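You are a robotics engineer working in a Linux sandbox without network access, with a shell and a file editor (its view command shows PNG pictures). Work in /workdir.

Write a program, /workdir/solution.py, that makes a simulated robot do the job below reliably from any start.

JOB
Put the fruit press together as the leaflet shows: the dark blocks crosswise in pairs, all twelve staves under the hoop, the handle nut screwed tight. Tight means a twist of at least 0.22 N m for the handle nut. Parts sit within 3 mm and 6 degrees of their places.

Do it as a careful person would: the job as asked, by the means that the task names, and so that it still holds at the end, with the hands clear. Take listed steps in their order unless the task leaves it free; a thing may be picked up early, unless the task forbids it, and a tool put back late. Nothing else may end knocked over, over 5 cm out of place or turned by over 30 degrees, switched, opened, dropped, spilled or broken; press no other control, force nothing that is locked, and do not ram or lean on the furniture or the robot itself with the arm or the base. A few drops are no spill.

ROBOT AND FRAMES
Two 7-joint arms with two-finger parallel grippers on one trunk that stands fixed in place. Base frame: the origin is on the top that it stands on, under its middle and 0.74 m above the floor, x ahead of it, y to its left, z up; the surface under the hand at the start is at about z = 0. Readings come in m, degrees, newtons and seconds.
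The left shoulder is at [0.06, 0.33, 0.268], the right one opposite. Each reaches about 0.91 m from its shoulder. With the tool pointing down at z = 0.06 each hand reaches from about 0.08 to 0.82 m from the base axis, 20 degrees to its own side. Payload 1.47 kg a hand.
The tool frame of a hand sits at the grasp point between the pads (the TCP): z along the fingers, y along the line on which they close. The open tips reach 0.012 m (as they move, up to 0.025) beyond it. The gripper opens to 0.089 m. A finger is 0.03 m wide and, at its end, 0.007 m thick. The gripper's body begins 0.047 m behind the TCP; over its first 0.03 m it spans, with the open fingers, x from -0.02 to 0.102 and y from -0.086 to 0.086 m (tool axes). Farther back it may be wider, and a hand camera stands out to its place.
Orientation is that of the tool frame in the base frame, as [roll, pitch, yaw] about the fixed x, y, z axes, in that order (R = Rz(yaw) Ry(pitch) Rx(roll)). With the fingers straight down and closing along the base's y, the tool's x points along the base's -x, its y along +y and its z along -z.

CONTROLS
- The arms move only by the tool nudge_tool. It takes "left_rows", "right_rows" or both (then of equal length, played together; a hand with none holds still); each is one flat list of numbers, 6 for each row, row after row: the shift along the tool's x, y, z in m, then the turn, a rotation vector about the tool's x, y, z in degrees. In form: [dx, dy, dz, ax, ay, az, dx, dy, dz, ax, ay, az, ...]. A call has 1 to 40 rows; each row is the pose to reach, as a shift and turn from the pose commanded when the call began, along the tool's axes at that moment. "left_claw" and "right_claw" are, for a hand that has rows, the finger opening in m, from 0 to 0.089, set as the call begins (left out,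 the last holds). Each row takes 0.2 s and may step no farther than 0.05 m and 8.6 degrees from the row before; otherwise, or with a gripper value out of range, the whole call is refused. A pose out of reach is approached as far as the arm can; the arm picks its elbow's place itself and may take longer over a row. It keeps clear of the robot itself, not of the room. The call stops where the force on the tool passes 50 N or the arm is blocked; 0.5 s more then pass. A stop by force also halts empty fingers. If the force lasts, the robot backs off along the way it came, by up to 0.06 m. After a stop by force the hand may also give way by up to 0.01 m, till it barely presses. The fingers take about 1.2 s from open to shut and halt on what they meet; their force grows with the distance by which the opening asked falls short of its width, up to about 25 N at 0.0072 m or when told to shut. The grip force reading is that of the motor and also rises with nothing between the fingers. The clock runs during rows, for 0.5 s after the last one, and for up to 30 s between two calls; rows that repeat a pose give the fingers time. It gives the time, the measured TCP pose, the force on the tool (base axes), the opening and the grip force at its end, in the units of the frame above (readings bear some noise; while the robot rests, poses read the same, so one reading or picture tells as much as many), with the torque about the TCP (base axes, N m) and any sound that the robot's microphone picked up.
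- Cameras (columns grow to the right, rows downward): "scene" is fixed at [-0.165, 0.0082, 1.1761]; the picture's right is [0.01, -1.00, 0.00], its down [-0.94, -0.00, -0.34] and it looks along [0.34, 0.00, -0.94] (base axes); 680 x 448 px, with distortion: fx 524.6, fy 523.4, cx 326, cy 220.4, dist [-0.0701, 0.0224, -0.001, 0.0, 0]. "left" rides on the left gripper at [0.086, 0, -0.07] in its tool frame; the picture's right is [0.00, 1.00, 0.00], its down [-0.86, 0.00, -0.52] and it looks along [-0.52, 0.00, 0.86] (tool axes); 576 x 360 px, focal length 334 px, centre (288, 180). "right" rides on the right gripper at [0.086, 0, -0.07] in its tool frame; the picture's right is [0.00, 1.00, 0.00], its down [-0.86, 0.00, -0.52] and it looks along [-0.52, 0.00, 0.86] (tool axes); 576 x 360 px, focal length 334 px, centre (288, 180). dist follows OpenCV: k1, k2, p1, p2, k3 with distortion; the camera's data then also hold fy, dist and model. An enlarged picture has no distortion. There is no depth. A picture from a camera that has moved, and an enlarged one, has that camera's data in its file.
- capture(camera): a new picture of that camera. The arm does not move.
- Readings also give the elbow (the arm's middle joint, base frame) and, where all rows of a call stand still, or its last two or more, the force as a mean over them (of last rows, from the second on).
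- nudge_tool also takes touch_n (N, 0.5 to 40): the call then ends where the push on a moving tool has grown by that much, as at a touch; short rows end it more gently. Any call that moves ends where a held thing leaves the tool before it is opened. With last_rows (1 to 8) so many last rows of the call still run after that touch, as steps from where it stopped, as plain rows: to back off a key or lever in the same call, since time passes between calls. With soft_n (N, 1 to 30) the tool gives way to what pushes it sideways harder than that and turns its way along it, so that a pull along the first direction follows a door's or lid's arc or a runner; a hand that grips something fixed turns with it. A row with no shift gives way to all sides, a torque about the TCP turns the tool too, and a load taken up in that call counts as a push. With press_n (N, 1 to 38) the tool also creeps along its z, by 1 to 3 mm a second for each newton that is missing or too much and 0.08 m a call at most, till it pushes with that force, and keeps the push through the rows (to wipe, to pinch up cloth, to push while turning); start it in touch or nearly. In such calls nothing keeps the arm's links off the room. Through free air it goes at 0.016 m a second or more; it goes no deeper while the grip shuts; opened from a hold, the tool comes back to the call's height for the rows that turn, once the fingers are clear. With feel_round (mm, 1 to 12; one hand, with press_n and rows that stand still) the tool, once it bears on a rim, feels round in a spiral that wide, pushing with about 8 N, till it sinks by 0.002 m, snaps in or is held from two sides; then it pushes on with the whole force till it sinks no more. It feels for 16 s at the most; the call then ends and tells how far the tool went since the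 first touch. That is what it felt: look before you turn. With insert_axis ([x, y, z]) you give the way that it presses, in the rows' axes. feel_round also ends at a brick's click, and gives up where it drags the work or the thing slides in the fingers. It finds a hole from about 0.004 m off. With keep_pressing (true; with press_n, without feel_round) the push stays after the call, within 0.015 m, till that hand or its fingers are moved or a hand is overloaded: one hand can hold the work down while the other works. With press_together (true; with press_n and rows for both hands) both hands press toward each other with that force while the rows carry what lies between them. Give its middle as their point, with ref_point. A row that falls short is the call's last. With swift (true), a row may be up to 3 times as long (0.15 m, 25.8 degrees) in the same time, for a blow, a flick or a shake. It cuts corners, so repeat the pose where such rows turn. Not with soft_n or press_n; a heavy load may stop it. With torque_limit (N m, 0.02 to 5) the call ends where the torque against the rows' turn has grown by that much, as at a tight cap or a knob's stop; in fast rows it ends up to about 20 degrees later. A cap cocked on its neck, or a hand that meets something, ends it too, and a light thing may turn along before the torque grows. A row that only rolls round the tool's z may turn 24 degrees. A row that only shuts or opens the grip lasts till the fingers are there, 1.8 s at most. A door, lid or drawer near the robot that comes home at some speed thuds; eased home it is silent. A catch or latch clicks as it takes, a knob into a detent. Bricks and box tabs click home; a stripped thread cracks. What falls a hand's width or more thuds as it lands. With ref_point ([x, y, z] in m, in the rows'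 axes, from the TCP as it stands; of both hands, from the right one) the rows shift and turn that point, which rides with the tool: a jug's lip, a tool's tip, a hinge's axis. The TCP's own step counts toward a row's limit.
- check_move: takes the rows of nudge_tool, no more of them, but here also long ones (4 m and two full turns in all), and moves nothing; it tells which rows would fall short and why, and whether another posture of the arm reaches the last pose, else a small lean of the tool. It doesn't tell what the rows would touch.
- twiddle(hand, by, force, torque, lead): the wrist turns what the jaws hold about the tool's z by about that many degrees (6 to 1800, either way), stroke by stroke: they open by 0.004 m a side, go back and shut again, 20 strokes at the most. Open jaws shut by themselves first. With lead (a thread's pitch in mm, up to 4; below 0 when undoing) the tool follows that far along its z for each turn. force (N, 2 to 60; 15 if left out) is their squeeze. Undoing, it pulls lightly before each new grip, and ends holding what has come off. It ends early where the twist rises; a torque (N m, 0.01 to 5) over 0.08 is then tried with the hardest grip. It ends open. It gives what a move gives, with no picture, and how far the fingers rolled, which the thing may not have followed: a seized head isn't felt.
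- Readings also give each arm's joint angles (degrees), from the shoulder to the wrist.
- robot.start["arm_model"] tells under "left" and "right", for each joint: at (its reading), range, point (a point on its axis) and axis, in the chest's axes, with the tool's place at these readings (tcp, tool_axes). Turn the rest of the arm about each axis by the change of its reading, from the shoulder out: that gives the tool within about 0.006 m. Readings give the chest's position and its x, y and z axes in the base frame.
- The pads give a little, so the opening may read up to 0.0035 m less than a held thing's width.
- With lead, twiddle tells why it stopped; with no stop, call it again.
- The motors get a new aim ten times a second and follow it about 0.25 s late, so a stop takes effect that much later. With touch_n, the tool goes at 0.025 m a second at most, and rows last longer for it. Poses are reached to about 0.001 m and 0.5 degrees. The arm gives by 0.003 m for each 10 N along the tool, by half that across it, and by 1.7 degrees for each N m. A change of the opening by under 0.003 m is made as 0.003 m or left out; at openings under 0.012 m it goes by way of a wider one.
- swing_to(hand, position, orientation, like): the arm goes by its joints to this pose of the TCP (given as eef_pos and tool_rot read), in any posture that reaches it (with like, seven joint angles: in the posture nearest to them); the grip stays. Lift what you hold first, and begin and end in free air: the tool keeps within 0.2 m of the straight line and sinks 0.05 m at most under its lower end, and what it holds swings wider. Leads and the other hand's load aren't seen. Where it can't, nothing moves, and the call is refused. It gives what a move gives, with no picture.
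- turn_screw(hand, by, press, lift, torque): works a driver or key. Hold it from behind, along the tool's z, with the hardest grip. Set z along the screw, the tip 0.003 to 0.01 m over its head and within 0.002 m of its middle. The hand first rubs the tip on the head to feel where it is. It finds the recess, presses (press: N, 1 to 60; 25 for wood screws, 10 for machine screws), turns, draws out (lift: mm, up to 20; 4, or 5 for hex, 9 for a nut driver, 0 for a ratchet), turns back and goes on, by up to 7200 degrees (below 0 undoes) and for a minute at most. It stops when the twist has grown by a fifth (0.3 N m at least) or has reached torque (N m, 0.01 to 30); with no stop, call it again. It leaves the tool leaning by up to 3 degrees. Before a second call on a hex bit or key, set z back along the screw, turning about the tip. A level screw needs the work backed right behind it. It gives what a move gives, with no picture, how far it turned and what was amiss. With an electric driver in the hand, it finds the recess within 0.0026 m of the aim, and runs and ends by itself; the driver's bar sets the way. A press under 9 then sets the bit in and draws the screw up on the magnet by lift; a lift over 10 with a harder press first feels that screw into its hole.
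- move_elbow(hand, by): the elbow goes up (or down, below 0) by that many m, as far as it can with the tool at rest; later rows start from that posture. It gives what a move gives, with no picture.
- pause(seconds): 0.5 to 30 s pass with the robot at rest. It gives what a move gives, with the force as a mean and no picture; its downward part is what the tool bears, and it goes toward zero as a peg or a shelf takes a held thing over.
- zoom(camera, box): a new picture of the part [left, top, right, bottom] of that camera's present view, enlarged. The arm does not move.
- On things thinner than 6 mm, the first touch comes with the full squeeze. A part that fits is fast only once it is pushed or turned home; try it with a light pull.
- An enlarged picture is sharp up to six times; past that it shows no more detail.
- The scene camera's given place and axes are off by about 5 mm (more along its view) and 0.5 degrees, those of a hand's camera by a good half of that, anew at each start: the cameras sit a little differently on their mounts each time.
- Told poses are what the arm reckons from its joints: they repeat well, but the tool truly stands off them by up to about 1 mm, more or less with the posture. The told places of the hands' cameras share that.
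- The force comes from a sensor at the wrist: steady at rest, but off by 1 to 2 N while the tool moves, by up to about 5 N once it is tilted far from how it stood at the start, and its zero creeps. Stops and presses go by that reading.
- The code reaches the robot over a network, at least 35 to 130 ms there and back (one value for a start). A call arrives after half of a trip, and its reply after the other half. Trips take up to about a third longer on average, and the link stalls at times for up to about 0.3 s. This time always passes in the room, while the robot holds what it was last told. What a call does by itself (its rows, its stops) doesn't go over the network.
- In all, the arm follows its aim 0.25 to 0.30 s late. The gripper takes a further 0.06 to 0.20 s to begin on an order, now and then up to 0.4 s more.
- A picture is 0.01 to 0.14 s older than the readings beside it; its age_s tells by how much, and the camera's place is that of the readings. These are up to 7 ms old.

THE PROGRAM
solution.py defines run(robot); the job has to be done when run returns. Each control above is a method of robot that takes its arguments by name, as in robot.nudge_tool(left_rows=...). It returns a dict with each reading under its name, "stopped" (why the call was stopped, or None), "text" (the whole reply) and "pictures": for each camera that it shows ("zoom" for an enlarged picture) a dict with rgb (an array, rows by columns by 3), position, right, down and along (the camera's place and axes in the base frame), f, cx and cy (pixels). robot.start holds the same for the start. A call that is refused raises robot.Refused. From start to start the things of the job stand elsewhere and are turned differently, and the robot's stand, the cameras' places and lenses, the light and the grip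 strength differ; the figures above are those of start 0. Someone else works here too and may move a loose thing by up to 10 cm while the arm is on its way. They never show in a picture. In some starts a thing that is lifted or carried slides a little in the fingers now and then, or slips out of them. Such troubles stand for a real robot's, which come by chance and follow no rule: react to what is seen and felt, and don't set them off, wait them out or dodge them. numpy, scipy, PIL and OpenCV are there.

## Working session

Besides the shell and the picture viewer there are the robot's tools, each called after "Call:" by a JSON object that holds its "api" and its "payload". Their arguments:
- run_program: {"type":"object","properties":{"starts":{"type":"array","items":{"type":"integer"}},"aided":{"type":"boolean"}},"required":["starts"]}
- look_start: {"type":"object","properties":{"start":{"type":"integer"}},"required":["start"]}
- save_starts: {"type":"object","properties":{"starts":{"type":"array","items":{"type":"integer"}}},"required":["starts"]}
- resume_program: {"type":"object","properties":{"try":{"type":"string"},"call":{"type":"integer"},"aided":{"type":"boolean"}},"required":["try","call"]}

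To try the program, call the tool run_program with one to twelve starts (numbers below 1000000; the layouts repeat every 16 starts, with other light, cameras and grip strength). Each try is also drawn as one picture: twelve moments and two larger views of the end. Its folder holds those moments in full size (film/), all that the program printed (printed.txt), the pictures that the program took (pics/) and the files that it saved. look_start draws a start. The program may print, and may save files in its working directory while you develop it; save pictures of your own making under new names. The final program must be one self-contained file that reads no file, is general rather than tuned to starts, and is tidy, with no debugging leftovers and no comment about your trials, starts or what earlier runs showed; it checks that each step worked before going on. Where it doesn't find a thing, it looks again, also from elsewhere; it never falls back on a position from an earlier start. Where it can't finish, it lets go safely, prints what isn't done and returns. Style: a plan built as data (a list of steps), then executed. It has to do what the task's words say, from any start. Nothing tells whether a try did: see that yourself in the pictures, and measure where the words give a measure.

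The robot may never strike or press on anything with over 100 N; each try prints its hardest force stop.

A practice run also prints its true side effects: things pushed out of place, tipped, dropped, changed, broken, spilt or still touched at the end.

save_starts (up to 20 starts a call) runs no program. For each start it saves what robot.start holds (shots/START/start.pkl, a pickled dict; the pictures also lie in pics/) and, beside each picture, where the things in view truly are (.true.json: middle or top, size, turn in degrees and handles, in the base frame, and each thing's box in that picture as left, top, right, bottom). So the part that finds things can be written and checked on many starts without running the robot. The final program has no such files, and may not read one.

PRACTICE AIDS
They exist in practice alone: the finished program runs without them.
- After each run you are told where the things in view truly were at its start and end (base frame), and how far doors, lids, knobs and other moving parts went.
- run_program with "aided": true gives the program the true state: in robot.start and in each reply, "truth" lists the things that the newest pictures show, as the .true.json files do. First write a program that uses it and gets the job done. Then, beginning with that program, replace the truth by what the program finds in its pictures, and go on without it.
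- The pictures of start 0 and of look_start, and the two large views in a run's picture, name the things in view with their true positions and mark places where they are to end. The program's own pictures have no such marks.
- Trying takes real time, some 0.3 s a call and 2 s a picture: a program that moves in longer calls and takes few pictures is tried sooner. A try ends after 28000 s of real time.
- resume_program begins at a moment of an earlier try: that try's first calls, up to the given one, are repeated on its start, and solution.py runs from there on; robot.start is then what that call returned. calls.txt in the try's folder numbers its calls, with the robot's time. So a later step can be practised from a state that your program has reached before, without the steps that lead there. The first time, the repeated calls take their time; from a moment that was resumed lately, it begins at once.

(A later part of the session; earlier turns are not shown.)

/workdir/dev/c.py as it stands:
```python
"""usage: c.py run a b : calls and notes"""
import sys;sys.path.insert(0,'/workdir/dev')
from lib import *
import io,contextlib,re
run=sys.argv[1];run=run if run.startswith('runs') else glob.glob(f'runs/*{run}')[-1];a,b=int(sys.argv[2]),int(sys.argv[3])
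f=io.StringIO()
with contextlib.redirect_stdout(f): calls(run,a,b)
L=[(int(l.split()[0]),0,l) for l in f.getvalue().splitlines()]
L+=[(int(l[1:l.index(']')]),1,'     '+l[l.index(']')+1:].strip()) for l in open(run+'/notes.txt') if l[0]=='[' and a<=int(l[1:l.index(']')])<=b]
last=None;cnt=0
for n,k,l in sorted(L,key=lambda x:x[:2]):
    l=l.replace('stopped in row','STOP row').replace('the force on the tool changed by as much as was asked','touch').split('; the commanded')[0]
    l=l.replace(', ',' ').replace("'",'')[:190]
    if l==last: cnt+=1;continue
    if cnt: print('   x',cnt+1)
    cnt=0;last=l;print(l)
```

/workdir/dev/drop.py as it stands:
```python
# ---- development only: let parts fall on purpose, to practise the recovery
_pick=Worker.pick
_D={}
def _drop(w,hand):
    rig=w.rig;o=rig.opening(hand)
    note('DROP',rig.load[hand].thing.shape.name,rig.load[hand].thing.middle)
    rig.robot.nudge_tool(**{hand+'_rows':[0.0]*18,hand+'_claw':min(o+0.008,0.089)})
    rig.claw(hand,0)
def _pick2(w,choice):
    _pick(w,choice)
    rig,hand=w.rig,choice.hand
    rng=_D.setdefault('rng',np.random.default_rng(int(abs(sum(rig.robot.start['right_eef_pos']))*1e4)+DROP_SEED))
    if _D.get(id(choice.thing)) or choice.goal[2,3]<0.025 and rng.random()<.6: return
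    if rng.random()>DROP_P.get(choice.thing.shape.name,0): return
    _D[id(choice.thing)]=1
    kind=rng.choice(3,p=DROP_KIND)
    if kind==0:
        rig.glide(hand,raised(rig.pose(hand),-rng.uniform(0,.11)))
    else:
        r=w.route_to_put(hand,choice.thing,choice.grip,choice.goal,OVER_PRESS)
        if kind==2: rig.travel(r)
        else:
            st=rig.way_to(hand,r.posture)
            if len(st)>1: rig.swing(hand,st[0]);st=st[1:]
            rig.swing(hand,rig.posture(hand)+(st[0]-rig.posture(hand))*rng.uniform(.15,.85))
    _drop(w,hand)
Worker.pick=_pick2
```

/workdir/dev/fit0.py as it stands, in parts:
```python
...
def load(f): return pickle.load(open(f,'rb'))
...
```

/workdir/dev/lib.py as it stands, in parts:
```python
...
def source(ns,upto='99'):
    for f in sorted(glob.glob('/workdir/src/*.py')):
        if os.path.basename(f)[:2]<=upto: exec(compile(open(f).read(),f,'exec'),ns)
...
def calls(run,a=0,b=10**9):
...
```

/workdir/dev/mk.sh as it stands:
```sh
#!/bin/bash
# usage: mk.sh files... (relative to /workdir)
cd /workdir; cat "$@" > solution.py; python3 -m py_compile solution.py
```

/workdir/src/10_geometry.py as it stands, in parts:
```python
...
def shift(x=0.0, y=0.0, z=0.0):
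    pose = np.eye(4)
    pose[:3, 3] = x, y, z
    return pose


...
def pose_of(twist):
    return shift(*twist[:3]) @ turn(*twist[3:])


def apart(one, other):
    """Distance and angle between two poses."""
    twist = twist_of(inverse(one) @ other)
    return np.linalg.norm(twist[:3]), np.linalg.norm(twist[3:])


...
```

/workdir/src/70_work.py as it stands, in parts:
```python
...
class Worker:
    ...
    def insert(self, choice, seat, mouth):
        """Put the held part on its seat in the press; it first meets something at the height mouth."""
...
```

```bash
cd /workdir; head -c 29000 src/70_work*
```

```text
# ---------------------------------------------------------------- handling the parts

Grip = namedtuple("Grip", "pose width approach release")
Choice = namedtuple("Choice", "cost hand thing grip source goal")
IN_FINGERS = np.array((0.0004, 0.0003, 0.0006, 0.3, 0.5, 0.3))
PIVOTS = range(-12, 13, 4)
PAN_IN_PLACE = (0.002, 0.002, 0.0005, 0.15, 0.15, 0.5)
ON_SEAT = (0.002, 0.002, 0.0015, 0.5, 0.5, 2)
ON_SPINDLE = (0.001, 0.001, 0.002, 0.2, 0.2, 5)
TRIES_ASIDE = ((0, 0), (0, 0.0013), (0, -0.0013), (0.0011, 0), (-0.0011, 0))
OVER_PRESS = 0.17
OVER_TABLE = 0.12
ATTEMPTS = 12
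STROKE = 160
TIGHT = 0.4


def grip(tips, width, approach, release, heading=0.0, lean=0.0, corner=0.0):
    """A grip in a part's frame, with the finger tips (or a point aside from their middle) at a place."""
    pose = shift(*tips) @ pointing_down(heading, lean) @ shift(corner, 0, -tip_reach(width))
    return Grip(pose, width, approach, release)


GRIPS = {
    DISC: [grip((0, 0, DISC_THICKNESS + 0.0015), 0.028, 0.05, 0.042, lean=lean, corner=0.016) for lean in (40, 47)],
    BLOCK: [grip((0, 0, 0.008), 0.074, WIDE_OPEN, WIDE_OPEN, lean=lean) for lean in (12, -12)]
    + [grip((x, 0, 0.003), 0.074, WIDE_OPEN, WIDE_OPEN, lean=lean, corner=0.016 * np.sign(lean))
       for lean, x in ((28, 0.007), (-30, -0.007), (45, 0))],
    COLLAR: [grip((0, 0, 0.0112), 0.030, 0.052, 0.044)]
    + [grip((x, 0, 0.0112), 0.030, 0.052, 0.044, lean=lean, corner=0.016) for lean, x in ((30, 0.001), (45, 0))],
    STAVE: [grip((0, 0, STAVE_LENGTH - 0.026), 0.010, 0.03, 0.02, heading=90)],
    HOOP: [grip((0.069, 0, 0.004), 0.020, 0.042, 0.03, heading=heading) for heading in (90, -90)],
    NUT: [grip((0, 0, 0.012), 0.030, 0.046, 0.042, heading=90)]}
TURNING_GRIP = grip((0, 0, 0.018), 0.030, 0.046, 0.044, heading=90)
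# The nut is set down on its rim, as the fingers reach below it, and tips upright when they leave.
NUT_ON_RIM = shift(0.0135) @ turn(y=14) @ shift(-0.0135)
# Grips that bring a part to a better spot or set it upright, each list with the pose in which they leave it.
SHIFTS = {
    BLOCK: [(np.eye(4), [
        *[grip((0, y, 0.004), 0.022, 0.044, 0.04, 90, lean, 0.016 * np.sign(lean))
          for y in (0, -0.02, 0.02) for lean in (0, 25, -30, 45, -15)],
        grip((0.0053, 0, 0.0167), 0.074, WIDE_OPEN, WIDE_OPEN, lean=55),
        grip((-0.0037, 0, 0.0183), 0.074, WIDE_OPEN, WIDE_OPEN, lean=-35)])],
    STAVE: [(np.eye(4), [
        *[grip((0.0035, 0, 0.075), 0.028, 0.048, 0.046, lean=lean, corner=0.016) for lean in (-45, -36)],
        grip((0.0035, 0, 0.075), 0.028, 0.048, 0.046, 180, 56, -0.016),
        grip((0, 0.010, 0.07), 0.010, 0.03, 0.03, 90, -45, 0.016)])],
    COLLAR: [(np.eye(4), [grip((0, 0, 0.001), 0.058, 0.076, 0.074, lean=lean, corner=0.016 * np.sign(lean)) for lean in (45, -45)])],
    NUT: [(NUT_ON_RIM, [
        grip((0.0071, 0, 0.0174), 0.030, 0.046, 0.044, lean=-45, corner=0.016),
        grip((0.0071, 0, 0.0129), 0.030, 0.046, 0.044, lean=-36, corner=0.016),
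        grip((0.0065, 0, 0.0210), 0.030, 0.046, 0.044, 180, 54, -0.016)]),
        (RESTS[NUT][0], [
            *[grip((0.012, 0, 0.021), 0.030, 0.046, 0.044, heading, lean, corner) for heading, lean, corner in (
                (0, -90, 0.013), (180, 90, -0.013), (0, -115, 0), (180, 115, 0))],
            *[Grip(shift(z=HUB_HEIGHT / 2) @ turn(y=-90) @ grip((0, 0, -0.011), HUB_HEIGHT, 0, 0, heading, lean, 0.016 * np.sign(lean)).pose,
                   HUB_HEIGHT, 0.062, 0.06) for heading in (90, -90) for lean in (0, 30, -30)]])]}

# Where else a part can be pinched after a fall: a point in its frame, the axis across it and its width along that axis.
PINCHES = {
    BLOCK: [((0, y, BLOCK_HEIGHT / 2), axis, width) for y in (0, -0.025, 0.025) for axis, width in ((0, 0.022), (2, BLOCK_HEIGHT))]
    + [((0, 0, BLOCK_HEIGHT / 2), 1, 0.074)],
    STAVE: [((0, 0, z), axis, width) for z in (0.05, 0.03, 0.07, 0.012, 0.088) for axis, width in ((1, 0.028), (0, 0.010))],
    COLLAR: [((0, 0, z), axis, width) for z, width in ((0.005, 0.058), (0.015, 0.030)) for axis in (0, 1)],
    NUT: [((0, 0, z), axis, 0.030) for z in (0.02, 0.01) for axis in (1, 0)] + [((0.009, 0, HUB_HEIGHT / 2), 2, HUB_HEIGHT)]}


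def pinching_grips(thing):
    """Grips from all sides at a part's pinches that leave the fingers clear of the rest of it; the fullest first."""
    onto_axis = (turn(z=90), np.eye(4), turn(x=90))
    for depth, aside, (point, axis, width), roll, flip in product(
            (0.009, 0.003), (0, -0.013, 0.013), PINCHES.get(thing.shape, ()), range(0, 360, 15), (0, 180)):
        pose = shift(*point) @ onto_axis[axis] @ turn(y=roll) @ turn(z=flip) @ shift(aside, 0, depth - tip_reach(width))
        if tilt_of(thing.pose @ pose) > 120:
            balls = gripper_balls(width + 0.002)
            if thing.gaps(carry(thing.pose @ pose, balls[:, :3]), balls[:, 3]).min() > 0:
                yield from (Grip(pose, width, width + play, width + play) for play in (0.015, 0.008))


def turned_about(spot, rest=np.eye(4)):
    return [spot @ turn(z=angle) @ rest for angle in range(0, 360, 45)]


def find_in_fingers(thing, view, others, pivots):
    """The pose of a held part. It counts as having sunk or pivoted only where its edges across the fingers show that."""
    def fit(pose, freedom):
        return refit(Thing(thing.shape, pose), [view], freedom * IN_FINGERS, (0.002, 0.001, 0.0006), others, view.tool).pose

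    def worth(pose):
        outline = view.outline(Thing(thing.shape, pose), others)
        weights = 0.03 + (outline.directions @ view.tool[:3, 1]) ** 2
        contrasts = view.nearest_edges(outline, 0.002 / view.pixel_size(thing.middle)).contrasts if len(weights) else []
        x, _, z, _, angle, _ = twist_of(inverse(view.tool) @ pose @ inverse(thing.pose) @ view.tool)
        return weights @ contrasts / (weights.sum() + 1) - 0.03 * np.sqrt(abs(angle) / 2) - 0.05 * np.sqrt(np.hypot(x, z) / 0.004)

    depth = thing.skin[:, 2].max() - view.fingers.skin[:, 2].min()
    best = max((fit(raised(thing.pose, -sunk), 1) for sunk in np.arange(-0.003, max(depth, 0.003), 0.003)), key=worth)
    pivoted = [fit(raised(view.tool @ turn(y=angle) @ inverse(view.tool) @ best, -sunk), 3)
               for angle in pivots for sunk in (-0.003, 0, 0.003)]
    return max([best] + pivoted, key=worth)


class Worker:
    """Takes parts up and puts them in their places."""

    def __init__(self, robot):
        self.rig = Rig(robot)
        self.room = Room(self.rig)
        self.choice = None
        self.setbacks = Counter()

    def approach(self, hand, start, pose, opening, spare=()):
        """The route by which the tool comes straight from start to a pose and rises again, if there is room for it."""
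        rig, balls = self.rig, gripper_balls(opening)
        way = [pose + (start - pose) * part for part in (0, 0.25, 0.6, 1)] + [raised(pose, 0.03)]
        if tilt_of(pose) < 120 or any(rig.hand_gap(stop, opening, spare) < 0 for stop in way):
            return None
        route = rig.route(hand, [start, pose, raised(pose, 0.1)], self.room.parking[rig.other(hand)].posture)
        gap = min(thing.gaps(carry(pose, balls[:, :3]), balls[:, 3]).min() for thing in rig.things if thing not in spare)
        return route and route._replace(cost=route.cost + 30 * max(0, 0.015 - gap))

    def route_to_take(self, hand, thing, hold, source):
        pose = source @ hold.pose
        return self.approach(hand, pose @ shift(z=-0.09), pose, hold.approach, [thing])

    def route_to_put(self, hand, thing, hold, goal, over):
        pose = goal @ hold.pose
        return self.approach(hand, raised(pose, over - goal[2, 3]), pose, hold.release, [thing])

    def choose(self, things, grips, goals, over):
        """The cheapest choice of hand, part, grip and goal, or None; the part comes down from the height over."""
        def best(options):
            return min(((route.cost + extra, *rest) for route, extra, *rest in options if route),
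                       key=lambda option: option[0], default=None)

        choices = []
        for (rank, hold), hand in product(enumerate(grips), HANDS):
            extra = 0.1 * rank + 0.4 * (hand != self.room.at_work)
            if all(choice.cost > extra + 0.5 for choice in choices):
                start = best((self.route_to_take(hand, thing, hold, pose), self.setbacks[hand, thing, id(hold)], thing, pose)
                             for thing in things for pose in alike(thing.shape, thing.pose))
                end = start and best((self.route_to_put(hand, start[1], hold, goal, over), 0, goal) for goal in goals)
                if end:
                    choices.append(Choice(start[0] + end[0] + extra, hand, start[1], hold, start[2], end[1]))
        return min(choices, key=lambda choice: choice.cost, default=None)

    def examine(self, hand, thing):
        """Look at a thing from where the hand is and correct its pose."""
        group = self.room.group_of(thing)
        whole = joined(group)
        view = self.rig.picture(hand, whole.middle, whole.shape.radius + 0.015)
        up, rolls = np.abs(whole.pose[2, :3]), thing.shape is NUT
        spread = np.r_[0.003 - 0.0027 * up, 0.3 + 2.7 * up + (0, 0, 5 * rolls)]
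        match = best_fit(whole, [view], spread, FROM_NEAR, self.rig.in_sight(*group), whole.pose)
        note("examine", thing.shape.name, show(inverse(whole.pose) @ match.pose), np.round(match[1:], 2))
        if not believable(match, share=0.2, colour=0.4):
            raise Trouble(f"the {thing.shape.name} is not where it was")
        self.room.move_group(group, match.pose)

    def close_on(self, hand, thing, hold):
        width = self.rig.claw(hand, 0)
        if not -0.005 < width - hold.width < 0.003:
            raise Trouble(f"the fingers missed the {thing.shape.name}")
        return width

    def pick(self, choice):
        rig, hand, thing, hold = self.rig, choice.hand, choice.thing, choice.grip
        self.choice, thing.pose = choice, choice.source
        self.room.call_on(hand)
        if abs(rig.opening(hand) - hold.approach) > 0.004:
            rig.claw(hand, hold.approach)
        rig.travel(self.route_to_take(hand, thing, hold, thing.pose))
        self.examine(hand, thing)
        pose = thing.pose @ hold.pose
        rig.glide(hand, pose @ shift(z=-0.045))
        rig.glide(hand, pose, step=0.005, touch_n=8)
        self.examine(hand, thing)
        width = self.close_on(hand, thing, hold)
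        in_hand = inverse(rig.pose(hand)) @ thing.pose
        rig.load[hand] = Load(thing, shift(y=(inverse(hold.pose) - in_hand)[1, 3]) @ in_hand, width)
        rig.things.remove(thing)
        rig.glide(hand, raised(pose, 0.025), step=0.008)
        rig.glide(hand, raised(pose, 0.13))

    def look_at_load(self, hand):
        """See how the held part sits in the fingers. Against the press, a pivot of a plain piece of wood can't be told."""
        rig, load = self.rig, self.rig.load[hand]
        view, thing = rig.picture(hand), load.thing
        pivots = () if thing.shape in (STAVE, BLOCK) and self.room.in_pan(thing) else PIVOTS
        thing.pose = find_in_fingers(thing, view, rig.things, pivots)
        note("in hand", show(inverse(view.tool @ load.in_hand) @ thing.pose), np.round(judge(thing, [view], rig.things)[1:], 2), off(thing))
        rig.load[hand] = load._replace(in_hand=inverse(view.tool) @ thing.pose)
        return view

    def pan_in(self, view, just_found=False):
        """The pan's pose as this view has it, or None if it doesn't show there. Under the hoop its spindle shows best."""
        room = self.room
        shape = SPINDLE if any(thing.shape is HOOP for thing in room.seated) else PAN
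        least = 0.72 if shape is SPINDLE and not just_found else 0.48
        match = refit(Thing(shape, room.pan.pose), [view], PAN_IN_PLACE, (0.003, 0.002, 0.001, 0.001), self.rig.in_sight(room.pan))
        note("pan", show(inverse(room.pan.pose) @ match.pose), np.round(match[1:], 2))
        if match.edges < least or match.share < 0.05:
            return None
        room.move_pan(levelled(match.pose))
        return match.pose

    def aim(self, choice, seat):
        """From over the press, where the held part's seat is. The disc and the nut are held aside for that."""
        rig, room, hand, thing = self.rig, self.room, choice.hand, choice.thing
        for just_found in (False, True):
            room.call_on(hand)
            route = self.route_to_put(hand, thing, choice.grip, room.pan.pose @ seat, OVER_PRESS)
            rig.travel(route)
            if thing.shape in (DISC, NUT):
                across = route.poses[0][:3, 1]
                rig.glide(hand, shift(*0.045 * np.cross(across, (0, 0, 1)) + 0.02 * across) @ route.poses[0])
            view = self.look_at_load(hand)
            if judge(thing, [view], rig.things).edges < 0.55:
                raise Trouble(f"the {thing.shape.name} has turned in the fingers")
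            pan = self.pan_in(view, just_found)
            if pan is not None:
                return pan @ seat
            room.seek_press(hand)
        raise Trouble("the pan does not show")

    def lower(self, hand, goal, clear):
        """Let the held part down to a pose by touch, and tell whether it got there.

        Above the height clear it should meet nothing. Where it catches below that, it is lifted and tried a little aside.
        """
        def tool_at(height, aside=(0, 0)):
            return raised(goal @ shift(*aside), height - goal[2, 3]) @ inverse(rig.load[hand].in_hand)

        def short():
            return rig.load[hand].thing.pose[2, 3] - goal[2, 3]

        rig = self.rig
        if rig.slide(hand, tool_at(clear), step=0.005, touch_n=4):
            self.look_at_load(hand)
            if rig.slide(hand, tool_at(clear), step=0.003, touch_n=4):
                return False
        for aside in TRIES_ASIDE:
            rig.settle(hand, tool_at(clear, aside))
            for step, push in ((0.004, 5), (0.002, 7), (0.002, 9))[:2 if any(aside) else 3]:
                rig.slide(hand, tool_at(goal[2, 3] - 0.005, aside), step=step, touch_n=push)
                note("lower", show(inverse(goal) @ rig.load[hand].thing.pose), rig.force(hand), aside)
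                if short() > 0.003:
                    self.look_at_load(hand)
                if short() < 0.003:
                    return True
            if short() < 0.004:
                return True
        return False

    def let_go(self, hand, opening):
        rig, load = self.rig, self.rig.load[hand]
        load.thing.pose, rig.load[hand] = rig.pose(hand) @ load.in_hand, None
        rig.things.append(load.thing)
        rig.claw(hand, opening)

    def rise(self, hand, height=0.17):
        """Go straight up till the whole gripper, with what it holds, is at least that high."""
        rig, load = self.rig, self.rig.load[hand]
        points = [carry(rig.pose(hand), gripper_balls(rig.opening(hand))[:, :3])]
        points += [load.thing.skin] if load else []
        lowest = np.vstack(points)[:, 2].min()
        if lowest < height:
            rig.slide(hand, raised(rig.pose(hand), height - lowest))

    def set_down(self, choice):
        """Put the held part on the table. The nut is let down from its rim by drawing the fingers aside."""
        rig, hand, hold, goal = self.rig, choice.hand, choice.grip, choice.goal
        rig.travel(self.route_to_put(hand, choice.thing, hold, goal, OVER_TABLE))
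        self.look_at_load(hand)
        self.lower(hand, goal, goal[2, 3] + 0.012)
        self.let_go(hand, hold.release)
        choice.thing.pose = goal
        if choice.thing.shape is NUT and 5 < tilt_of(goal) < 30:
            choice.thing.pose = levelled(goal)
            rig.slide(hand, shift(*levelled(goal)[:3, :3] @ (-0.016, 0, 0.002)) @ rig.pose(hand), step=0.002)
        rig.slide(hand, rig.pose(hand) @ shift(z=-0.04), step=0.01)
        self.rise(hand)

    def within_reach(self, thing, grips, pose):
        return any(self.route_to_take(hand, thing, hold, source) for hold in grips for source in alike(thing.shape, pose) for hand in HANDS)

    def leads_on(self, thing, pose):
        """Whether a part that is left in a pose can be taken from there, for the press or to be set upright."""
        if tilt_of(pose) < 30:
            return self.within_reach(thing, GRIPS[thing.shape], levelled(pose))
        return any(self.within_reach(thing, grips, pose) for _, grips in SHIFTS.get(thing.shape, [])[:1])

    def ways_to_shift(self, things):
        """Parts, each with a pose to leave it in and grips for that: first the usual ones, then any that have room."""
        rig, shape = self.rig, things[0].shape
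        for (rest, grips), thing in product(SHIFTS.get(shape, []) + [(np.eye(4), GRIPS[shape])], things):
            yield thing, rest, grips
        for thing in things:
            roomy = [hold for hold in pinching_grips(thing) if rig.hand_gap(thing.pose @ hold.pose, hold.approach, [thing]) > 0]
            for rest in (way for rest in RESTS.get(shape, ()) for way in alike(shape, rest, 90)):
                yield thing, rest, [hold for hold in roomy if tilt_of(rest @ hold.pose) > 120
                                    and rig.hand_gap(rest @ hold.pose, hold.release, rig.things) > 0][:16]

    def shift_part(self, things):
        """Bring one of the things to a free spot and, if that can be done, upright. Tell whether there was a way."""
        for thing, rest, grips in self.ways_to_shift(things):
            for spot in self.room.free_spots(thing) if self.within_reach(thing, grips, thing.pose) else ():
                goals = [goal for goal in turned_about(spot, rest) if self.leads_on(thing, goal)]
                choice = self.choose([thing], grips, goals, OVER_TABLE)
                if choice:
                    note("== shift", thing.shape.name, choice.hand, round(choice.cost, 2), [hold is choice.grip for hold in grips].index(True), len(grips), show(choice.grip.pose), show(choice.goal))
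                    self.pick(choice)
                    self.set_down(choice)
                    return True
        return False

    def insert(self, choice, seat, mouth):
        """Put the held part on its seat in the press; it first meets something at the height mouth."""
        rig, hand, thing = self.rig, choice.hand, choice.thing
        goal = self.aim(choice, seat)
        over = raised(goal, OVER_PRESS - 0.003 - goal[2, 3])
        rig.settle(hand, over @ inverse(rig.load[hand].in_hand))
        if apart(rig.load[hand].in_hand, inverse(choice.grip.pose))[1] > 6:
            self.look_at_load(hand)
            rig.settle(hand, over @ inverse(rig.load[hand].in_hand))
        if not self.lower(hand, goal, mouth + 0.005):
            raise Trouble(f"the {thing.shape.name} does not go down to its seat")
        self.let_go(hand, choice.grip.release)
        thing.pose = self.room.pan.pose @ seat
        self.rise(hand)

    def check_seat(self, hand, thing, seat):
        """Make sure that a part lies on its seat, with a closer look if the first leaves a doubt."""
        rig, room = self.rig, self.room
        for closer in (False, True):
            view = room.look(hand, thing.middle, 0.26, elevations=(65, 80), radius=0.11) if closer else rig.picture(hand)
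            pan = self.pan_in(view)
            goal = (room.pan.pose if pan is None else pan) @ seat
            match = refit(Thing(thing.shape, goal), [view], ON_SEAT, FROM_NEAR, rig.in_sight(thing))
            miss = twist_of(inverse(goal) @ match.pose)
            note("placed", show(pose_of(miss)), np.round(match[1:], 2), off(thing, goal))
            shows = believable(match, share=0.15, colour=0.6 if match.edges < 0.85 else 0.2)
            if shows and np.linalg.norm(miss[:3]) < 0.002 + 0.0004 * closer and np.linalg.norm(miss[3:]) < 4:
                thing.pose, room.seated[thing] = room.pan.pose @ seat, seat
                return
        thing.pose = match.pose if shows else thing.pose
        raise Trouble(f"the {thing.shape.name} is off its seat")

    def free_hand(self):
        """Put what the hand still holds on the table, and get the hand out from among the things."""
        rig, choice = self.rig, self.choice
        hand, thing = choice.hand, choice.thing
        if rig.load[hand]:
            self.rise(hand)
            goals = [choice.goal] if choice.goal[2, 3] < FLOOR / 2 + 0.005 else []
            goals += [goal for spot in self.room.free_spots(thing) for goal in turned_about(spot)]
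            handy = (goal for goal in goals if self.route_to_put(hand, thing, choice.grip, goal, OVER_TABLE) and self.leads_on(thing, goal))
            self.set_down(choice._replace(goal=next(handy, choice.source)))
        elif rig.opening(hand) < choice.grip.release - 0.004:
            rig.claw(hand, choice.grip.release)
        self.rise(hand)

    def persist(self, work, *arguments):
        """Do a piece of work till it tells that it is done; after trouble, find the part again first."""
        lost, last = False, "it took too many moves"
        for _ in range(ATTEMPTS):
            try:
                if lost:
                    self.free_hand()
                    self.room.seek(self.choice.hand, self.choice.thing, [self.choice.source, self.choice.goal])
                    lost = False
                if work(*arguments):
                    return
            except Hopeless:
                raise
            except Trouble as trouble:
                note("TROUBLE", trouble)
                lost, last = self.choice is not None, trouble
                if lost:
                    self.setbacks[self.choice.hand, self.choice.thing, id(self.choice.grip)] += 0.4
        raise Trouble(last)

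    def try_to_fit(self, shape, seats, mouth, count):
        """Seat one more part, or bring one nearer to that. Parts that lie askew or in the pan come first."""
        room, self.choice = self.room, None
        free = [seat for seat in seats if not room.on_seat(shape, seat)]
        goals = [room.pan.pose @ seat @ turn(z=angle) for seat in free
                 for angle in range(0, 360, 30 if shape is NUT else shape.period or 30)]
        strays = [thing for thing in room.loose(shape) if room.in_pan(thing) or 8 < tilt_of(thing.pose) < 172]
        for things in filter(None, (strays, [thing for thing in room.loose(shape) if thing not in strays])):
            choice = self.choose(things, GRIPS[shape], goals, OVER_PRESS)
            if choice:
                note("==", shape.name, choice.hand, round(choice.cost, 2), [hold is choice.grip for hold in GRIPS[shape]].index(True))
                seat = inverse(room.pan.pose) @ choice.goal
                self.pick(choice)
                self.insert(choice, seat, mouth)
                self.check_seat(choice.hand, choice.thing, seat)
                return len(seats) - len(free) + 1 >= count
            if self.shift_part(things):
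                return False
        raise Hopeless(f"no hand can get at the {shape.name}")

    def fit(self, shape, seats, mouth, count):
        """Put parts of a shape on the seats till so many of them are taken."""
        self.persist(self.try_to_fit, shape, seats, mouth, count)

    def look_at_nut(self, hand, nut):
        """Find how high the nut stands on the spindle and where its handle points, and give that height."""
        rig, room = self.rig, self.room
        view = rig.picture(hand)
        match = max((refit(Thing(NUT, nut.pose @ turn(z=angle)), [view], ON_SPINDLE, FROM_NEAR, rig.in_sight(nut))
                     for angle in range(0, 180, 10)), key=merit)
        note("nut", show(inverse(nut.pose) @ match.pose), np.round(match[1:], 2), round(match.pose[2, 3], 4))
        if not believable(match, colour=0.4):
            raise Trouble("the nut does not show on the spindle")
        room.seated[nut] = shift(z=match.pose[2, 3]) @ turn(z=heading_of(match.pose) - heading_of(room.pan.pose))
        room.move_pan(shift(*match.pose[:2, 3]) @ turn(z=heading_of(room.pan.pose)))
        return match.pose[2, 3]

    def turn_nut(self, hand, nut, angle):
        """Grip the nut anew and turn it clockwise by an angle, or till it resists. Give the twist that it then bears."""
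        def roll(angles, **options):
            rows = [(0.0, 0.0, 0.0, 0.0, 0.0, part) for part in angles]
            return rig.command("nudge_tool", **{hand + "_rows": np.ravel(rows).tolist()}, **options)

        rig, hold = self.rig, TURNING_GRIP
        starts = [pose @ hold.pose for pose in alike(NUT, nut.pose)]
        route = cheapest(rig.route(hand, [raised(start, 0.055)] + [start @ turn(z=part) for part in spaced(0, angle, 45)])
                         for start in starts)
        rig.travel(route)
        rig.glide(hand, route.poses[1], step=0.005, touch_n=8)
        unloaded = rig.state[hand + "_torque"][2]
        self.close_on(hand, nut, hold)
        twist = 0.0
        if roll([*spaced(0, angle, 6), angle], press_n=4, torque_limit=TIGHT)["stopped"] and angle > 0:
            for _ in range(15):
                twist = roll([1, 2, 2, 2, 2])[hand + "_torque"][2] - unloaded
                note("twist", round(twist, 2))
                if twist > TIGHT:
                    break
        note("stroke", rig.force(hand), rig.posture(hand)[6])
        self.room.seated[nut] = shift(z=-THREAD_PITCH * angle / 360 * (twist == 0)) @ self.room.seated[nut]
        self.room.move_pan(self.room.pan.pose)
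        rig.claw(hand, hold.release)
        rig.glide(hand, raised(rig.pose(hand), 0.055))
        return twist

    def try_to_tighten(self, height):
        """A nut that binds above that height is eased back before it is turned on."""
        hand, nut, twist = self.choice.hand, self.choice.thing, 0.0
        for _ in range(20):
            if self.look_at_nut(hand, nut) < height + 0.004 and twist > TIGHT:
                print(f"The handle nut is down and bore a twist of {twist:.2f} N m.")
                return True
            twist = self.turn_nut(hand, nut, -STROKE if twist > TIGHT else STROKE)
        raise Trouble("the nut does not come tight")

    def tighten(self, height):
        """Screw the nut, which was just put on, down to a height."""
        self.persist(self.try_to_tighten, height)

    def take_stock(self):
        self.room.take_stock()

    def stand_clear(self):
        for route in self.room.parking.values():
            self.rig.travel(route)

    def give_up(self):
        """Leave nothing in the fingers and the hands clear, as far as that can be done."""
        def lay_down():
            for hand, load in self.rig.load.items():
                if load:
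                    self.rig.slide(hand, raised(self.rig.pose(hand), -self.rig.pose(hand)[2, 3]), touch_n=5)
                    self.let_go(hand, self.choice.grip.release)
                    self.rise(hand)

        for remedy in (self.free_hand, lay_down, self.stand_clear)[0 if self.choice else 2:]:
            try:
                remedy()
            except Trouble as trouble:
                print(f"While letting go: {trouble}.")
```

```bash
cd /workdir; tail -c +29001 src/70_work*; cat src/80_plan*; cat dev/full.sh dev/dropb.sh dev/ed.py; ls dev tmp
```

```text
# ---------------------------------------------------------------- the job

Step = namedtuple("Step", "text action arguments")


def build_plan():
    """The steps in the leaflet's order. Seats are poses in the pan's frame, whose x points along the spout."""
    def fit(text, shape, seats, mouth):
        return [Step(text if len(seats) == 1 else f"{text} ({count} of {len(seats)})", Worker.fit, (shape, seats, mouth, count))
                for count in range(1, len(seats) + 1)]

    def pair(heading, height):
        return [turn(z=heading) @ shift(side * BLOCK_OFFSET, 0, height) for side in (-1, 1)]

    lower_pair = FLOOR + DISC_THICKNESS
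    upper_pair = lower_pair + BLOCK_HEIGHT
    collar = upper_pair + BLOCK_HEIGHT
    slots = [turn(z=angle) @ shift(SLOT_RADIUS, 0, FLOOR) for angle in range(0, 360, 30)]
    stave_tops = FLOOR + STAVE_LENGTH
    return [
        Step("find the pan and the parts", Worker.take_stock, ()),
        *fit("put the oak disc on the spindle", DISC, [shift(z=FLOOR)], SPINDLE_TOP),
        *fit("lay a dark block on the disc", BLOCK, pair(0, lower_pair), lower_pair + 0.01),
        *fit("lay a dark block crosswise on the first pair", BLOCK, pair(90, upper_pair), upper_pair + 0.01),
        *fit("put the red collar on the spindle", COLLAR, [shift(z=collar)], SPINDLE_TOP),
        *fit("stand a stave in its slot", STAVE, slots, RIB_TOP + 0.0015),
        *fit("put the hoop over the staves", HOOP, [shift(z=stave_tops - HOOP_DEPTH)], stave_tops + 0.002),
        *fit("set the handle nut on the spindle", NUT, [shift(z=THREAD_START)], SPINDLE_TOP),
        Step("screw the handle nut tight", Worker.tighten, (collar + COLLAR_HEIGHT,)),
        Step("take the hands clear", Worker.stand_clear, ())]


def run(robot):
    worker, plan = Worker(robot), build_plan()
    for index, step in enumerate(plan):
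        note("STEP", index, step.text, checkpoint(worker, index))
        try:
            step.action(worker, *step.arguments)
        except Trouble as trouble:
            print(f"Could not {step.text}: {trouble}.")
            worker.give_up()
            print("Not done: " + "; ".join(left.text for left in plan[index:]) + ".")
            return
    print("The press is put together.")
#!/bin/bash
cd /workdir; dev/mk.sh src/[1-8]* dev/note.py dev/state.py dev/rec.py
#!/bin/bash
# usage: dropb.sh "python settings"
cd /workdir; echo "$1" > tmp/dropcfg.py; dev/mk.sh src/[1-8]* dev/note.py dev/state.py dev/drop.py tmp/dropcfg.py dev/rec.py
def sub(f,a,b,n=1):
    import glob
    f=glob.glob('/workdir/src/'+f+'*')[0]
    s=open(f).read(); assert s.count(a)>=1,(f,a); assert n==0 or s.count(a)==n,(f,a,s.count(a)); open(f,'w').write(s.replace(a,b))
def between(f,a,b,new):
    import glob
    f=glob.glob('/workdir/src/'+f+'*')[0];s=open(f).read();assert s.count(a)==1,(a,s.count(a));i=s.index(a);j=s.index(b,i) if b else len(s);open(f,'w').write(s[:i]+new+s[j:])
dev:
base0.py
blocks.py
c.py
drop.py
dropb.sh
ed.py
events.py
fake.py
fit0.py
fit1.py
fit2.py
fit3.py
fit4.py
full.sh
k0.py
k1.py
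k2.py
kin0.py
lib.py
mk.sh
mk_rooms.py
mont.py
note.py
p_a.py
p_r.py
p_stock.py
p_survey.py
p_x.py
pics.py
rec.py
resume.sh
state.py
t.py
t_arm.py
t_col.py
t_held.py
t_held2.py
t_held3.py
t_held4.py
t_hunt.py
t_nut.py
t_plan.py
t_reach.py
t_reach2.py
t_ref.py
t_round.py
t_seek.py
t_seek2.py
t_spin.py
t_wall.py
t_why.py
util.py
x1.py

tmp:
a.png
b.png
calls.pkl
dropcfg.py
e.py
e1.py
e2.py
e3.py
e4.py
e5.py
e6.py
m0.png
m1.png
m2.png
m3.png
o0
o1
p0.txt
p1.txt
p_sw.py
prof
r0.txt
r1.txt
room0.pkl
room1.pkl
room10.pkl
room11.pkl
room12.pkl
room13.pkl
room14.pkl
room15.pkl
room2.pkl
room3.pkl
room4.pkl
room5.pkl
room6.pkl
room7.pkl
room8.pkl
room9.pkl
src_before_0924
src_before_23
src_before_24
src_before_28
src_mid_24
st.py
swings.pkl
t.py
t1.py
t2.py
t3.py
t4.py
t5.py
t6.py
t7.py
x1.npy
```

```bash
cd /workdir; cat dev/t_plan.py; cat dev/mk.sh dev/note.py dev/state.py dev/rec.py; nproc; free -g; df -h /workdir | tail -1; du -sh runs
```

```text
"""the whole plan on a kinematic stand-in, with the parts' places disturbed"""
import sys;sys.path.insert(0,'/workdir/dev')
from lib import *
LOG=[]
def note(*a):
    if a[0] in('TROUBLE','== shift'): LOG.append(' '.join(map(str,a)))
    if a[0]=='==': LOG.append(f'{a[1][0]}{a[2][0]}{a[3]:.1f}/{a[4]}')
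show=off=lambda *a:''
source(globals())
class W(Worker):
    def examine(s,h,t): pass
    def close_on(s,h,t,hold): return s.rig.claw(h,hold.width)
    def look_at_load(s,h): pass
    def aim(s,c,seat):
        r=s.route_to_put(c.hand,c.thing,c.grip,s.room.pan.pose@seat,OVER_PRESS);s.rig.travel(r);return s.room.pan.pose@seat
    def lower(s,h,goal,clear): s.rig.slide(h,goal@inverse(s.rig.load[h].in_hand));return True
    def check_seat(s,h,t,seat): s.room.seated[t]=seat
    def try_to_tighten(s,height):
        for k in range(4):
            n=s.choice.thing;s.turn_nut(s.choice.hand,n,STROKE);s.room.seated[n]=s.room.seated[n]@turn(z=-47);s.room.move_pan(s.room.pan.pose)
        return True
Room.seek=lambda *a:None
Fake.nudge_tool=(lambda f:lambda s,**k:dict(f(s,**k),stopped=None))(Fake.nudge_tool)
Fake.swing_to=(lambda f:lambda s,**k:dict(f(s,**k),stopped=None))(Fake.swing_to)
def trial(L,seed,move):
    rng=np.random.default_rng(seed);rig,room=fake_room(globals(),L);w=W.__new__(W);w.rig,w.room,w.choice,w.setbacks=rig,room,None,Counter()
    for t in rig.things:
        if t.shape is LEAFLET and seed: t.pose=t.pose@shift(*rng.uniform(-.005,.005,2))
        if t.shape in(DISC,BLOCK,COLLAR,HOOP,NUT) and move:
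            for _ in range(50):
                d=rng.uniform(-move,move,2);p=shift(*t.middle[:2])@shift(*d)@turn(z=rng.uniform(-40,40))@shift(*-t.middle[:2])@t.pose;sk=carry(p,t.shape.skin)
                if np.linalg.norm(d)<move and all(o.gaps(sk,0).min()>.012 for o in rig.things if o is not t) and min(np.linalg.norm(sk[:,:2]-a.shoulder[:2],axis=1).min() for a in rig.arms.values())>.09 and sk[:,1].min()>rig.side_wall+.02 and sk[:,0].min()>0: t.pose=p;break
    LOG.clear();t0=time.time();res='ok'
    for st in build_plan()[1:]:
        try: getattr(w,st.action.__name__)(*st.arguments)
        except Trouble as e:
            res=f'FAIL {st.text}: {e} '+str([(t.middle[:2].round(3),round(heading_of(t.pose))) for t in room.loose(st.arguments[0])] if st.action.__name__=='fit' else '');pickle.dump([(t.shape.name,t.pose,room.seated.get(t)) for t in rig.things],open(f'tmp/fail_{L}_{seed}.pkl','wb'));break
    out=[];[out.append(x) for x in LOG if not out or out[-1]!=x]
    print(L,seed,res,round(time.time()-t0),'|',' '.join(f'[{x}]' if ' ' in x else x for x in out if not (x[0]=='s' and ' ' not in x and float(x[2:5])<1.5)),flush=True)
if __name__=='__main__':
    for L in eval(sys.argv[1]): trial(L,int(sys.argv[2]),float(sys.argv[3]))
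#!/bin/bash
# usage: mk.sh files... (relative to /workdir)
cd /workdir; cat "$@" > solution.py; python3 -m py_compile solution.py
def note(*a):
    line=f"[{getattr(globals().get('REC'),'n',0)+globals().get('N0',0)}] "+' '.join(map(str,a))
    if 'REC' not in globals() or a[0] in('TROUBLE','DROP') or str(a[0]).startswith('== shift'): print(line[:90])
    if 'REC' in globals():
        with open('notes.txt','a') as f: f.write(line+'\n')
def show(p):
    t=twist_of(p); return '('+' '.join(f'{v*1000:.1f}' for v in t[:3])+' | '+' '.join(f'{v:.1f}' for v in t[3:])+')'
def off(thing,pose=None):
    tr=getattr(globals().get('REC'),'truth',None)
    if not tr: return ''
    pose=thing.pose if pose is None else pose;m=carry(pose,thing.shape.middle)
    key={'collar':'plate','disc':'disc','nut':'nut','hoop':'hoop','block':'block','stave':'oak stave','pan':'pan','rack':'rack'}[thing.shape.name]
    c=[t for t in tr if key in t['name'] and 'centre' in t]
    if not c: return 'T?'
    t=min(c,key=lambda t:np.linalg.norm(m-t['centre']));d=pose[:3,:3].T@(m-t['centre'])*1000
    return 'T[%.1f %.1f %.1f tilt %s/%.0f]'%(*d,t.get('tilt'),min(tilt_of(pose),180-tilt_of(pose)))
import pickle as _pk
_SH={s.name:s for s in (PAN,DISC,BLOCK,COLLAR,STAVE,HOOP,NUT,RACK,LEAFLET,UNSEEN,CAMERA_POLE)}
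def save_state(w,step):
    rig,room=w.rig,w.room
    st={k:v for k,v in rig.robot.start.items() if k in('arm_model','chest position')} if not hasattr(rig,'_st') else rig._st
    d=dict(step=step,st=st,things=[(t.shape.name,t.pose,room.seated.get(t)) for t in rig.things],err=rig.camera_error,tc=rig.table_colour,side=rig.side_wall,far=rig.far_wall,at=room.at_work,park={h:tuple(r) for h,r in room.parking.items()})
    _pk.dump(d,open(f'state_{step:02d}_{REC.n+globals().get("N0",0)}.pkl','wb'))
def checkpoint(w,step):
    if step: save_state(w,step)
    return round(w.rig.state['clock'])
def load_state(robot,d):
    robot.start=dict(robot.start,**d['st']);robot.start['pictures']={h:dict(rgb=np.zeros((360,576,3)),f=334.,cx=288.,cy=180.) for h in HANDS}
    w=_Worker(robot);rig=w.rig;room=w.room;rig._st=d['st'];rig.things[:]=[]
    for n,p,s in d['things']:
        rig.things.append(Thing(_SH[n],p))
        if s is not None: room.seated[rig.things[-1]]=s
    room.pan=[t for t in rig.things if t.shape is PAN][0];rig.camera_error=d['err'];rig.table_colour=d['tc'];rig.side_wall=d['side'];rig.far_wall=d['far'];room.at_work=d['at']
    room.parking={h:Route(*r) for h,r in d['park'].items()}
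    for t in room.seated:
        if t.shape is NUT: w.choice=Choice(0,room.at_work,t,GRIPS[NUT][0],t.pose,t.pose)
    return w
_Worker=Worker


# ---- development only: record every call
import pickle as _pk, time as _time, traceback as _tb
class _Rec:
    def __init__(s, r):
        s._r = r; s.start = r.start; s.Refused = r.Refused; s.n = 0; s.truth = None; s.f = open('calls.pkl', 'wb'); s._dump('start', {}, r.start)
    def _dump(s, name, k, rep):
        if isinstance(rep, dict):
            rep = dict(rep)
            if rep.get('pictures'):
                rep['pictures'] = {c: {a: (cv2.imencode('.png', b)[1].tobytes() if a == 'rgb' else b) for a, b in p.items()} for c, p in rep['pictures'].items()}
        _pk.dump((name, k, rep), s.f); s.f.flush()
    def __getattr__(s, name):
        def call(**k):
            try: rep = getattr(s._r, name)(**k)
            except s._r.Refused as e:
                s._dump(name, k, str(e)); raise
            s.n += 1; s._dump(name, k, rep); s.truth = rep.get('truth'); return rep
        return call
_run = run
def run(robot):
    global REC
    np.set_printoptions(precision=4, suppress=True, linewidth=200)
    REC = _Rec(robot); t = _time.time(); c = _time.process_time()
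    try: _run(REC)
    except Exception: print(_tb.format_exc()[-1500:])
    print('calls', REC.n, 'real', round(_time.time() - t), 'cpu', round(_time.process_time() - c))
2
               total        used        free      shared  buff/cache   available
Mem:               3           0           2           0           1           3
Swap:              0           0           0
/dev/vda        252G  4.9G   77G   6% /
3.4G	runs
```

```bash
cd /workdir; python3 dev/c.py 029_start71 160 190 | cut -c1-260; python3 dev/c.py 029_start66 164 172 | cut -c1-260
```

```text
160 zoom l
161 swing l  [0.1388 0.482 0.2035] [179.8 -2.9 92.6] F [0.0 -0.2 0.1] w 0.0889 302.8 
162 zoom l
     seek block (141.2 422.8 -0.0 | -0.0 0.0 19.5) 1 [((141.2 422.9 0.1 | 0.0 -0.1 19.4) array([0.99 0.99 1.  ]) T[-0.8 0.1 0.1 tilt 0/0])]
     == shift block left 2.75 3 17 (0.0 6.3 32.9 | 100.8 -100.8 41.8) (311.0 390.7 0.0 | 0.0 0.0 180.0)
163 nudge l {left_claw: 0.044} [0.1388 0.4818 0.2038] [179.9 -3.0 92.4] F [-0.1 -0.4 0.0] w 0.044 310.2 
164 swing l  [0.1833 0.4506 0.1857] [-169.3 -8.3 98.4] F [-0.2 0.0 0.1] w 0.044 311.7 
165 swing l  [0.2151 0.3982 0.1621] [-164.3 -20.2 100.0] F [-0.1 -0.2 0.2] w 0.044 313.1 
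166 swing l  [0.1856 0.2726 0.0967] [179.7 -45.1 103.8] F [0.1 -0.2 -0.1] w 0.044 315.0 
167 zoom l
     examine block (0.0 0.5 0.1 | 0.2 0.0 -0.0) [1. 1. 1.]
168 nudge l  [0.179 0.3036 0.065] [-179.5 -44.8 103.4] F [0.0 -0.5 0.3] w 0.044 316.4 
169 nudge l {touch_n: 8} [0.1792 0.3034 0.0652] [-179.5 -44.8 103.4] F [-0.1 -0.5 0.2] w 0.044 317.2 
170 zoom l
     examine block (0.1 0.3 0.3 | -0.1 0.0 0.0) [1. 1. 1.]
171 nudge l {left_claw: 0.0} [0.1792 0.3033 0.0651] [-179.5 -44.8 103.4] F [0.0 -0.5 0.3] w 0.0 319.2 
     TROUBLE the fingers missed the block
172 nudge l {left_claw: 0.04} [0.1791 0.3034 0.0651] [-179.5 -44.8 103.4] F [0.1 -0.4 0.3] w 0.04 320.8 
173 nudge l  [0.1782 0.3041 0.1938] [-179.5 -44.7 103.4] F [0.2 -0.3 -0.1] w 0.04 322.8 
174 swing l  [0.1786 0.3036 0.2544] [-179.6 -44.6 103.4] F [-0.1 0.0 0.0] w 0.04 324.0 
175 swing l  [0.189 0.3322 0.3081] [-174.5 -28.6 93.0] F [0.0 -0.3 -0.1] w 0.04 325.4 
176 swing l  [0.174 0.3748 0.3563] [179.8 -16.0 83.5] F [-0.1 -0.1 -0.3] w 0.04 326.9 
177 swing l  [0.1741 0.3747 0.296] [179.8 -16.1 83.5] F [-0.1 -0.3 0.1] w 0.04 328.0 
178 capture l
179 swing l  [0.1954 0.3923 0.2039] [-179.9 -3.2 63.6] F [-0.1 -0.2 0.0] w 0.04 330.5 
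180 zoom l
181 swing l  [0.1953 0.3924 0.2638] [-179.9 -3.2 63.6] F [0.0 0.0 -0.3] w 0.04 332.9 
182 swing l  [0.1827 0.2823 0.263] [-179.8 -2.8 -76.4] F [0.2 0.0 0.1] w 0.04 335.7 
183 swing l  [0.1826 0.2825 0.203] [-179.9 -2.8 -76.3] F [-0.1 0.0 -0.1] w 0.04 336.9 
184 zoom l
     seek block (169.2 339.3 0.0 | 0.0 0.0 -166.2) 1 [((169.9 339.2 0.2 | 0.0 -0.0 13.6) array([0.99 0.99 1.  ]) T[-0.3 -0.7 0.2 tilt 0/0])]
     == shift block left 2.99 16 17 (-13.3 0.0 32.0 | 0.0 145.0 0.0) (311.0 390.7 0.0 | 0.0 0.0 180.0)
185 nudge l {left_claw: 0.089} [0.1865 0.2825 0.1976] [179.8 -2.3 -75.9] F [21.6 -0.3 -13.0] w 0.0832 349.0 
186 swing l  [0.2333 0.3551 0.1059] [179.8 35.0 13.8] F [-0.1 0.0 -0.2] w 0.0889 351.3 
187 zoom l
     examine block (-0.9 -0.1 -0.1 | -0.0 -0.4 -0.0) [1. 1. 1.]
188 nudge l  [0.2086 0.3486 0.0679] [-179.6 35.3 13.4] F [-0.4 -0.3 0.1] w 0.0889 352.6 
189 nudge l {touch_n: 8} [0.1839 0.3425 0.0323] [179.8 35.2 13.6] F [-0.2 -0.4 0.0] w 0.0889 355.3 
190 zoom l
     examine block (0.0 0.2 -0.1 | -0.0 -0.3 0.1) [1. 1. 1.]
164 zoom l
     seek block (167.1 464.1 -0.0 | 0.0 0.0 -55.0) 1 [((167.0 464.4 -0.4 | -0.0 0.0 -55.1) array([0.98 0.95 1.  ]) T[0.2 1.1 -0.4 tilt 0/0])]
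     == block left 2.02 4
165 swing l  [0.2035 0.4113 0.0898] [-179.9 -45.1 124.5] F [-0.1 0.0 0.3] w 0.0888 304.1 
166 zoom l
     examine block (-0.4 -0.5 0.2 | -0.1 -0.6 0.3) [1. 1. 1.]
167 nudge l  [0.185 0.4383 0.0581] [-179.9 -44.5 125.5] F [0.5 0.3 0.2] w 0.0888 305.5 
168 nudge l {touch_n: 8} [0.179 0.4463 0.0481] [-179.9 -44.5 125.5] F [0.1 0.4 0.0] w 0.0888 306.9 
169 zoom l
     examine block (-0.1 0.3 0.3 | -0.0 0.1 0.1) [1. 1. 1.]
170 nudge l {left_claw: 0.0} [0.1794 0.4463 0.0483] [180.0 -44.5 125.5] F [0.2 0.6 -0.1] w 0.0 309.2 
     TROUBLE the fingers missed the block
171 nudge l {left_claw: 0.089} [0.1794 0.4463 0.0482] [180.0 -44.5 125.5] F [0.2 0.5 0.0] w 0.0888 311.4 
172 nudge l  [0.1787 0.4471 0.1854] [-179.9 -44.3 125.4] F [-0.2 0.3 -0.3] w 0.0888 313.4 
```

```bash
cd /workdir; cp -r src tmp/src_before_30; cat dev/c.py | head -40; cat > tmp/t8.py <<'E'
import sys,glob,pickle;sys.path.insert(0,'/workdir/dev')
from lib import *
source(globals())
def P(st,h):
    p=shift(*st[h+'_eef_pos']);p[:3,:3]=Rotation.from_euler('xyz',st[h+'_tool_rot'],degrees=True).as_matrix();return p
for d in sorted(glob.glob('runs/02[4-9]_start*')):
    try: f=open(d+'/calls.pkl','rb')
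    except: continue
    st=None;n=-1;out=[]
    while True:
        try: name,k,rep=pickle.load(f)
        except Exception: break
        if isinstance(rep,str): continue
        n+=1
        if name=='nudge_tool' and not rep.get('stopped') and 'press_n' not in k:
            h='left' if 'left_rows' in k else 'right'
            t=P(st,h)@pose_of(np.array(k[h+'_rows'][-6:]));e=apart(t,P(rep,h))
            if e[0]>0.005 or e[1]>3: out.append(f"{n}:{e[0]*1000:.0f}mm/{e[1]:.0f}deg dz={t[2,3]-P(st,h)[2,3]:.3f}")
        if 'left_eef_pos' in rep: st=rep
    if out: print(d,out)
E
export OMP_NUM_THREADS=1 OPENBLAS_NUM_THREADS=1; python3 tmp/t8.py
```

```text
"""usage: c.py run a b : calls and notes"""
import sys;sys.path.insert(0,'/workdir/dev')
from lib import *
import io,contextlib,re
run=sys.argv[1];run=run if run.startswith('runs') else glob.glob(f'runs/*{run}')[-1];a,b=int(sys.argv[2]),int(sys.argv[3])
f=io.StringIO()
with contextlib.redirect_stdout(f): calls(run,a,b)
L=[(int(l.split()[0]),0,l) for l in f.getvalue().splitlines()]
L+=[(int(l[1:l.index(']')]),1,'     '+l[l.index(']')+1:].strip()) for l in open(run+'/notes.txt') if l[0]=='[' and a<=int(l[1:l.index(']')])<=b]
last=None;cnt=0
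for n,k,l in sorted(L,key=lambda x:x[:2]):
    l=l.replace('stopped in row','STOP row').replace('the force on the tool changed by as much as was asked','touch').split('; the commanded')[0]
    l=l.replace(', ',' ').replace("'",'')[:190]
    if l==last: cnt+=1;continue
    if cnt: print('   x',cnt+1)
    cnt=0;last=l;print(l)
runs/029_start66 ['168:31mm/0deg dz=-0.032']
runs/029_start71 ['169:45mm/0deg dz=-0.032', '185:7mm/1deg dz=0.000']
```

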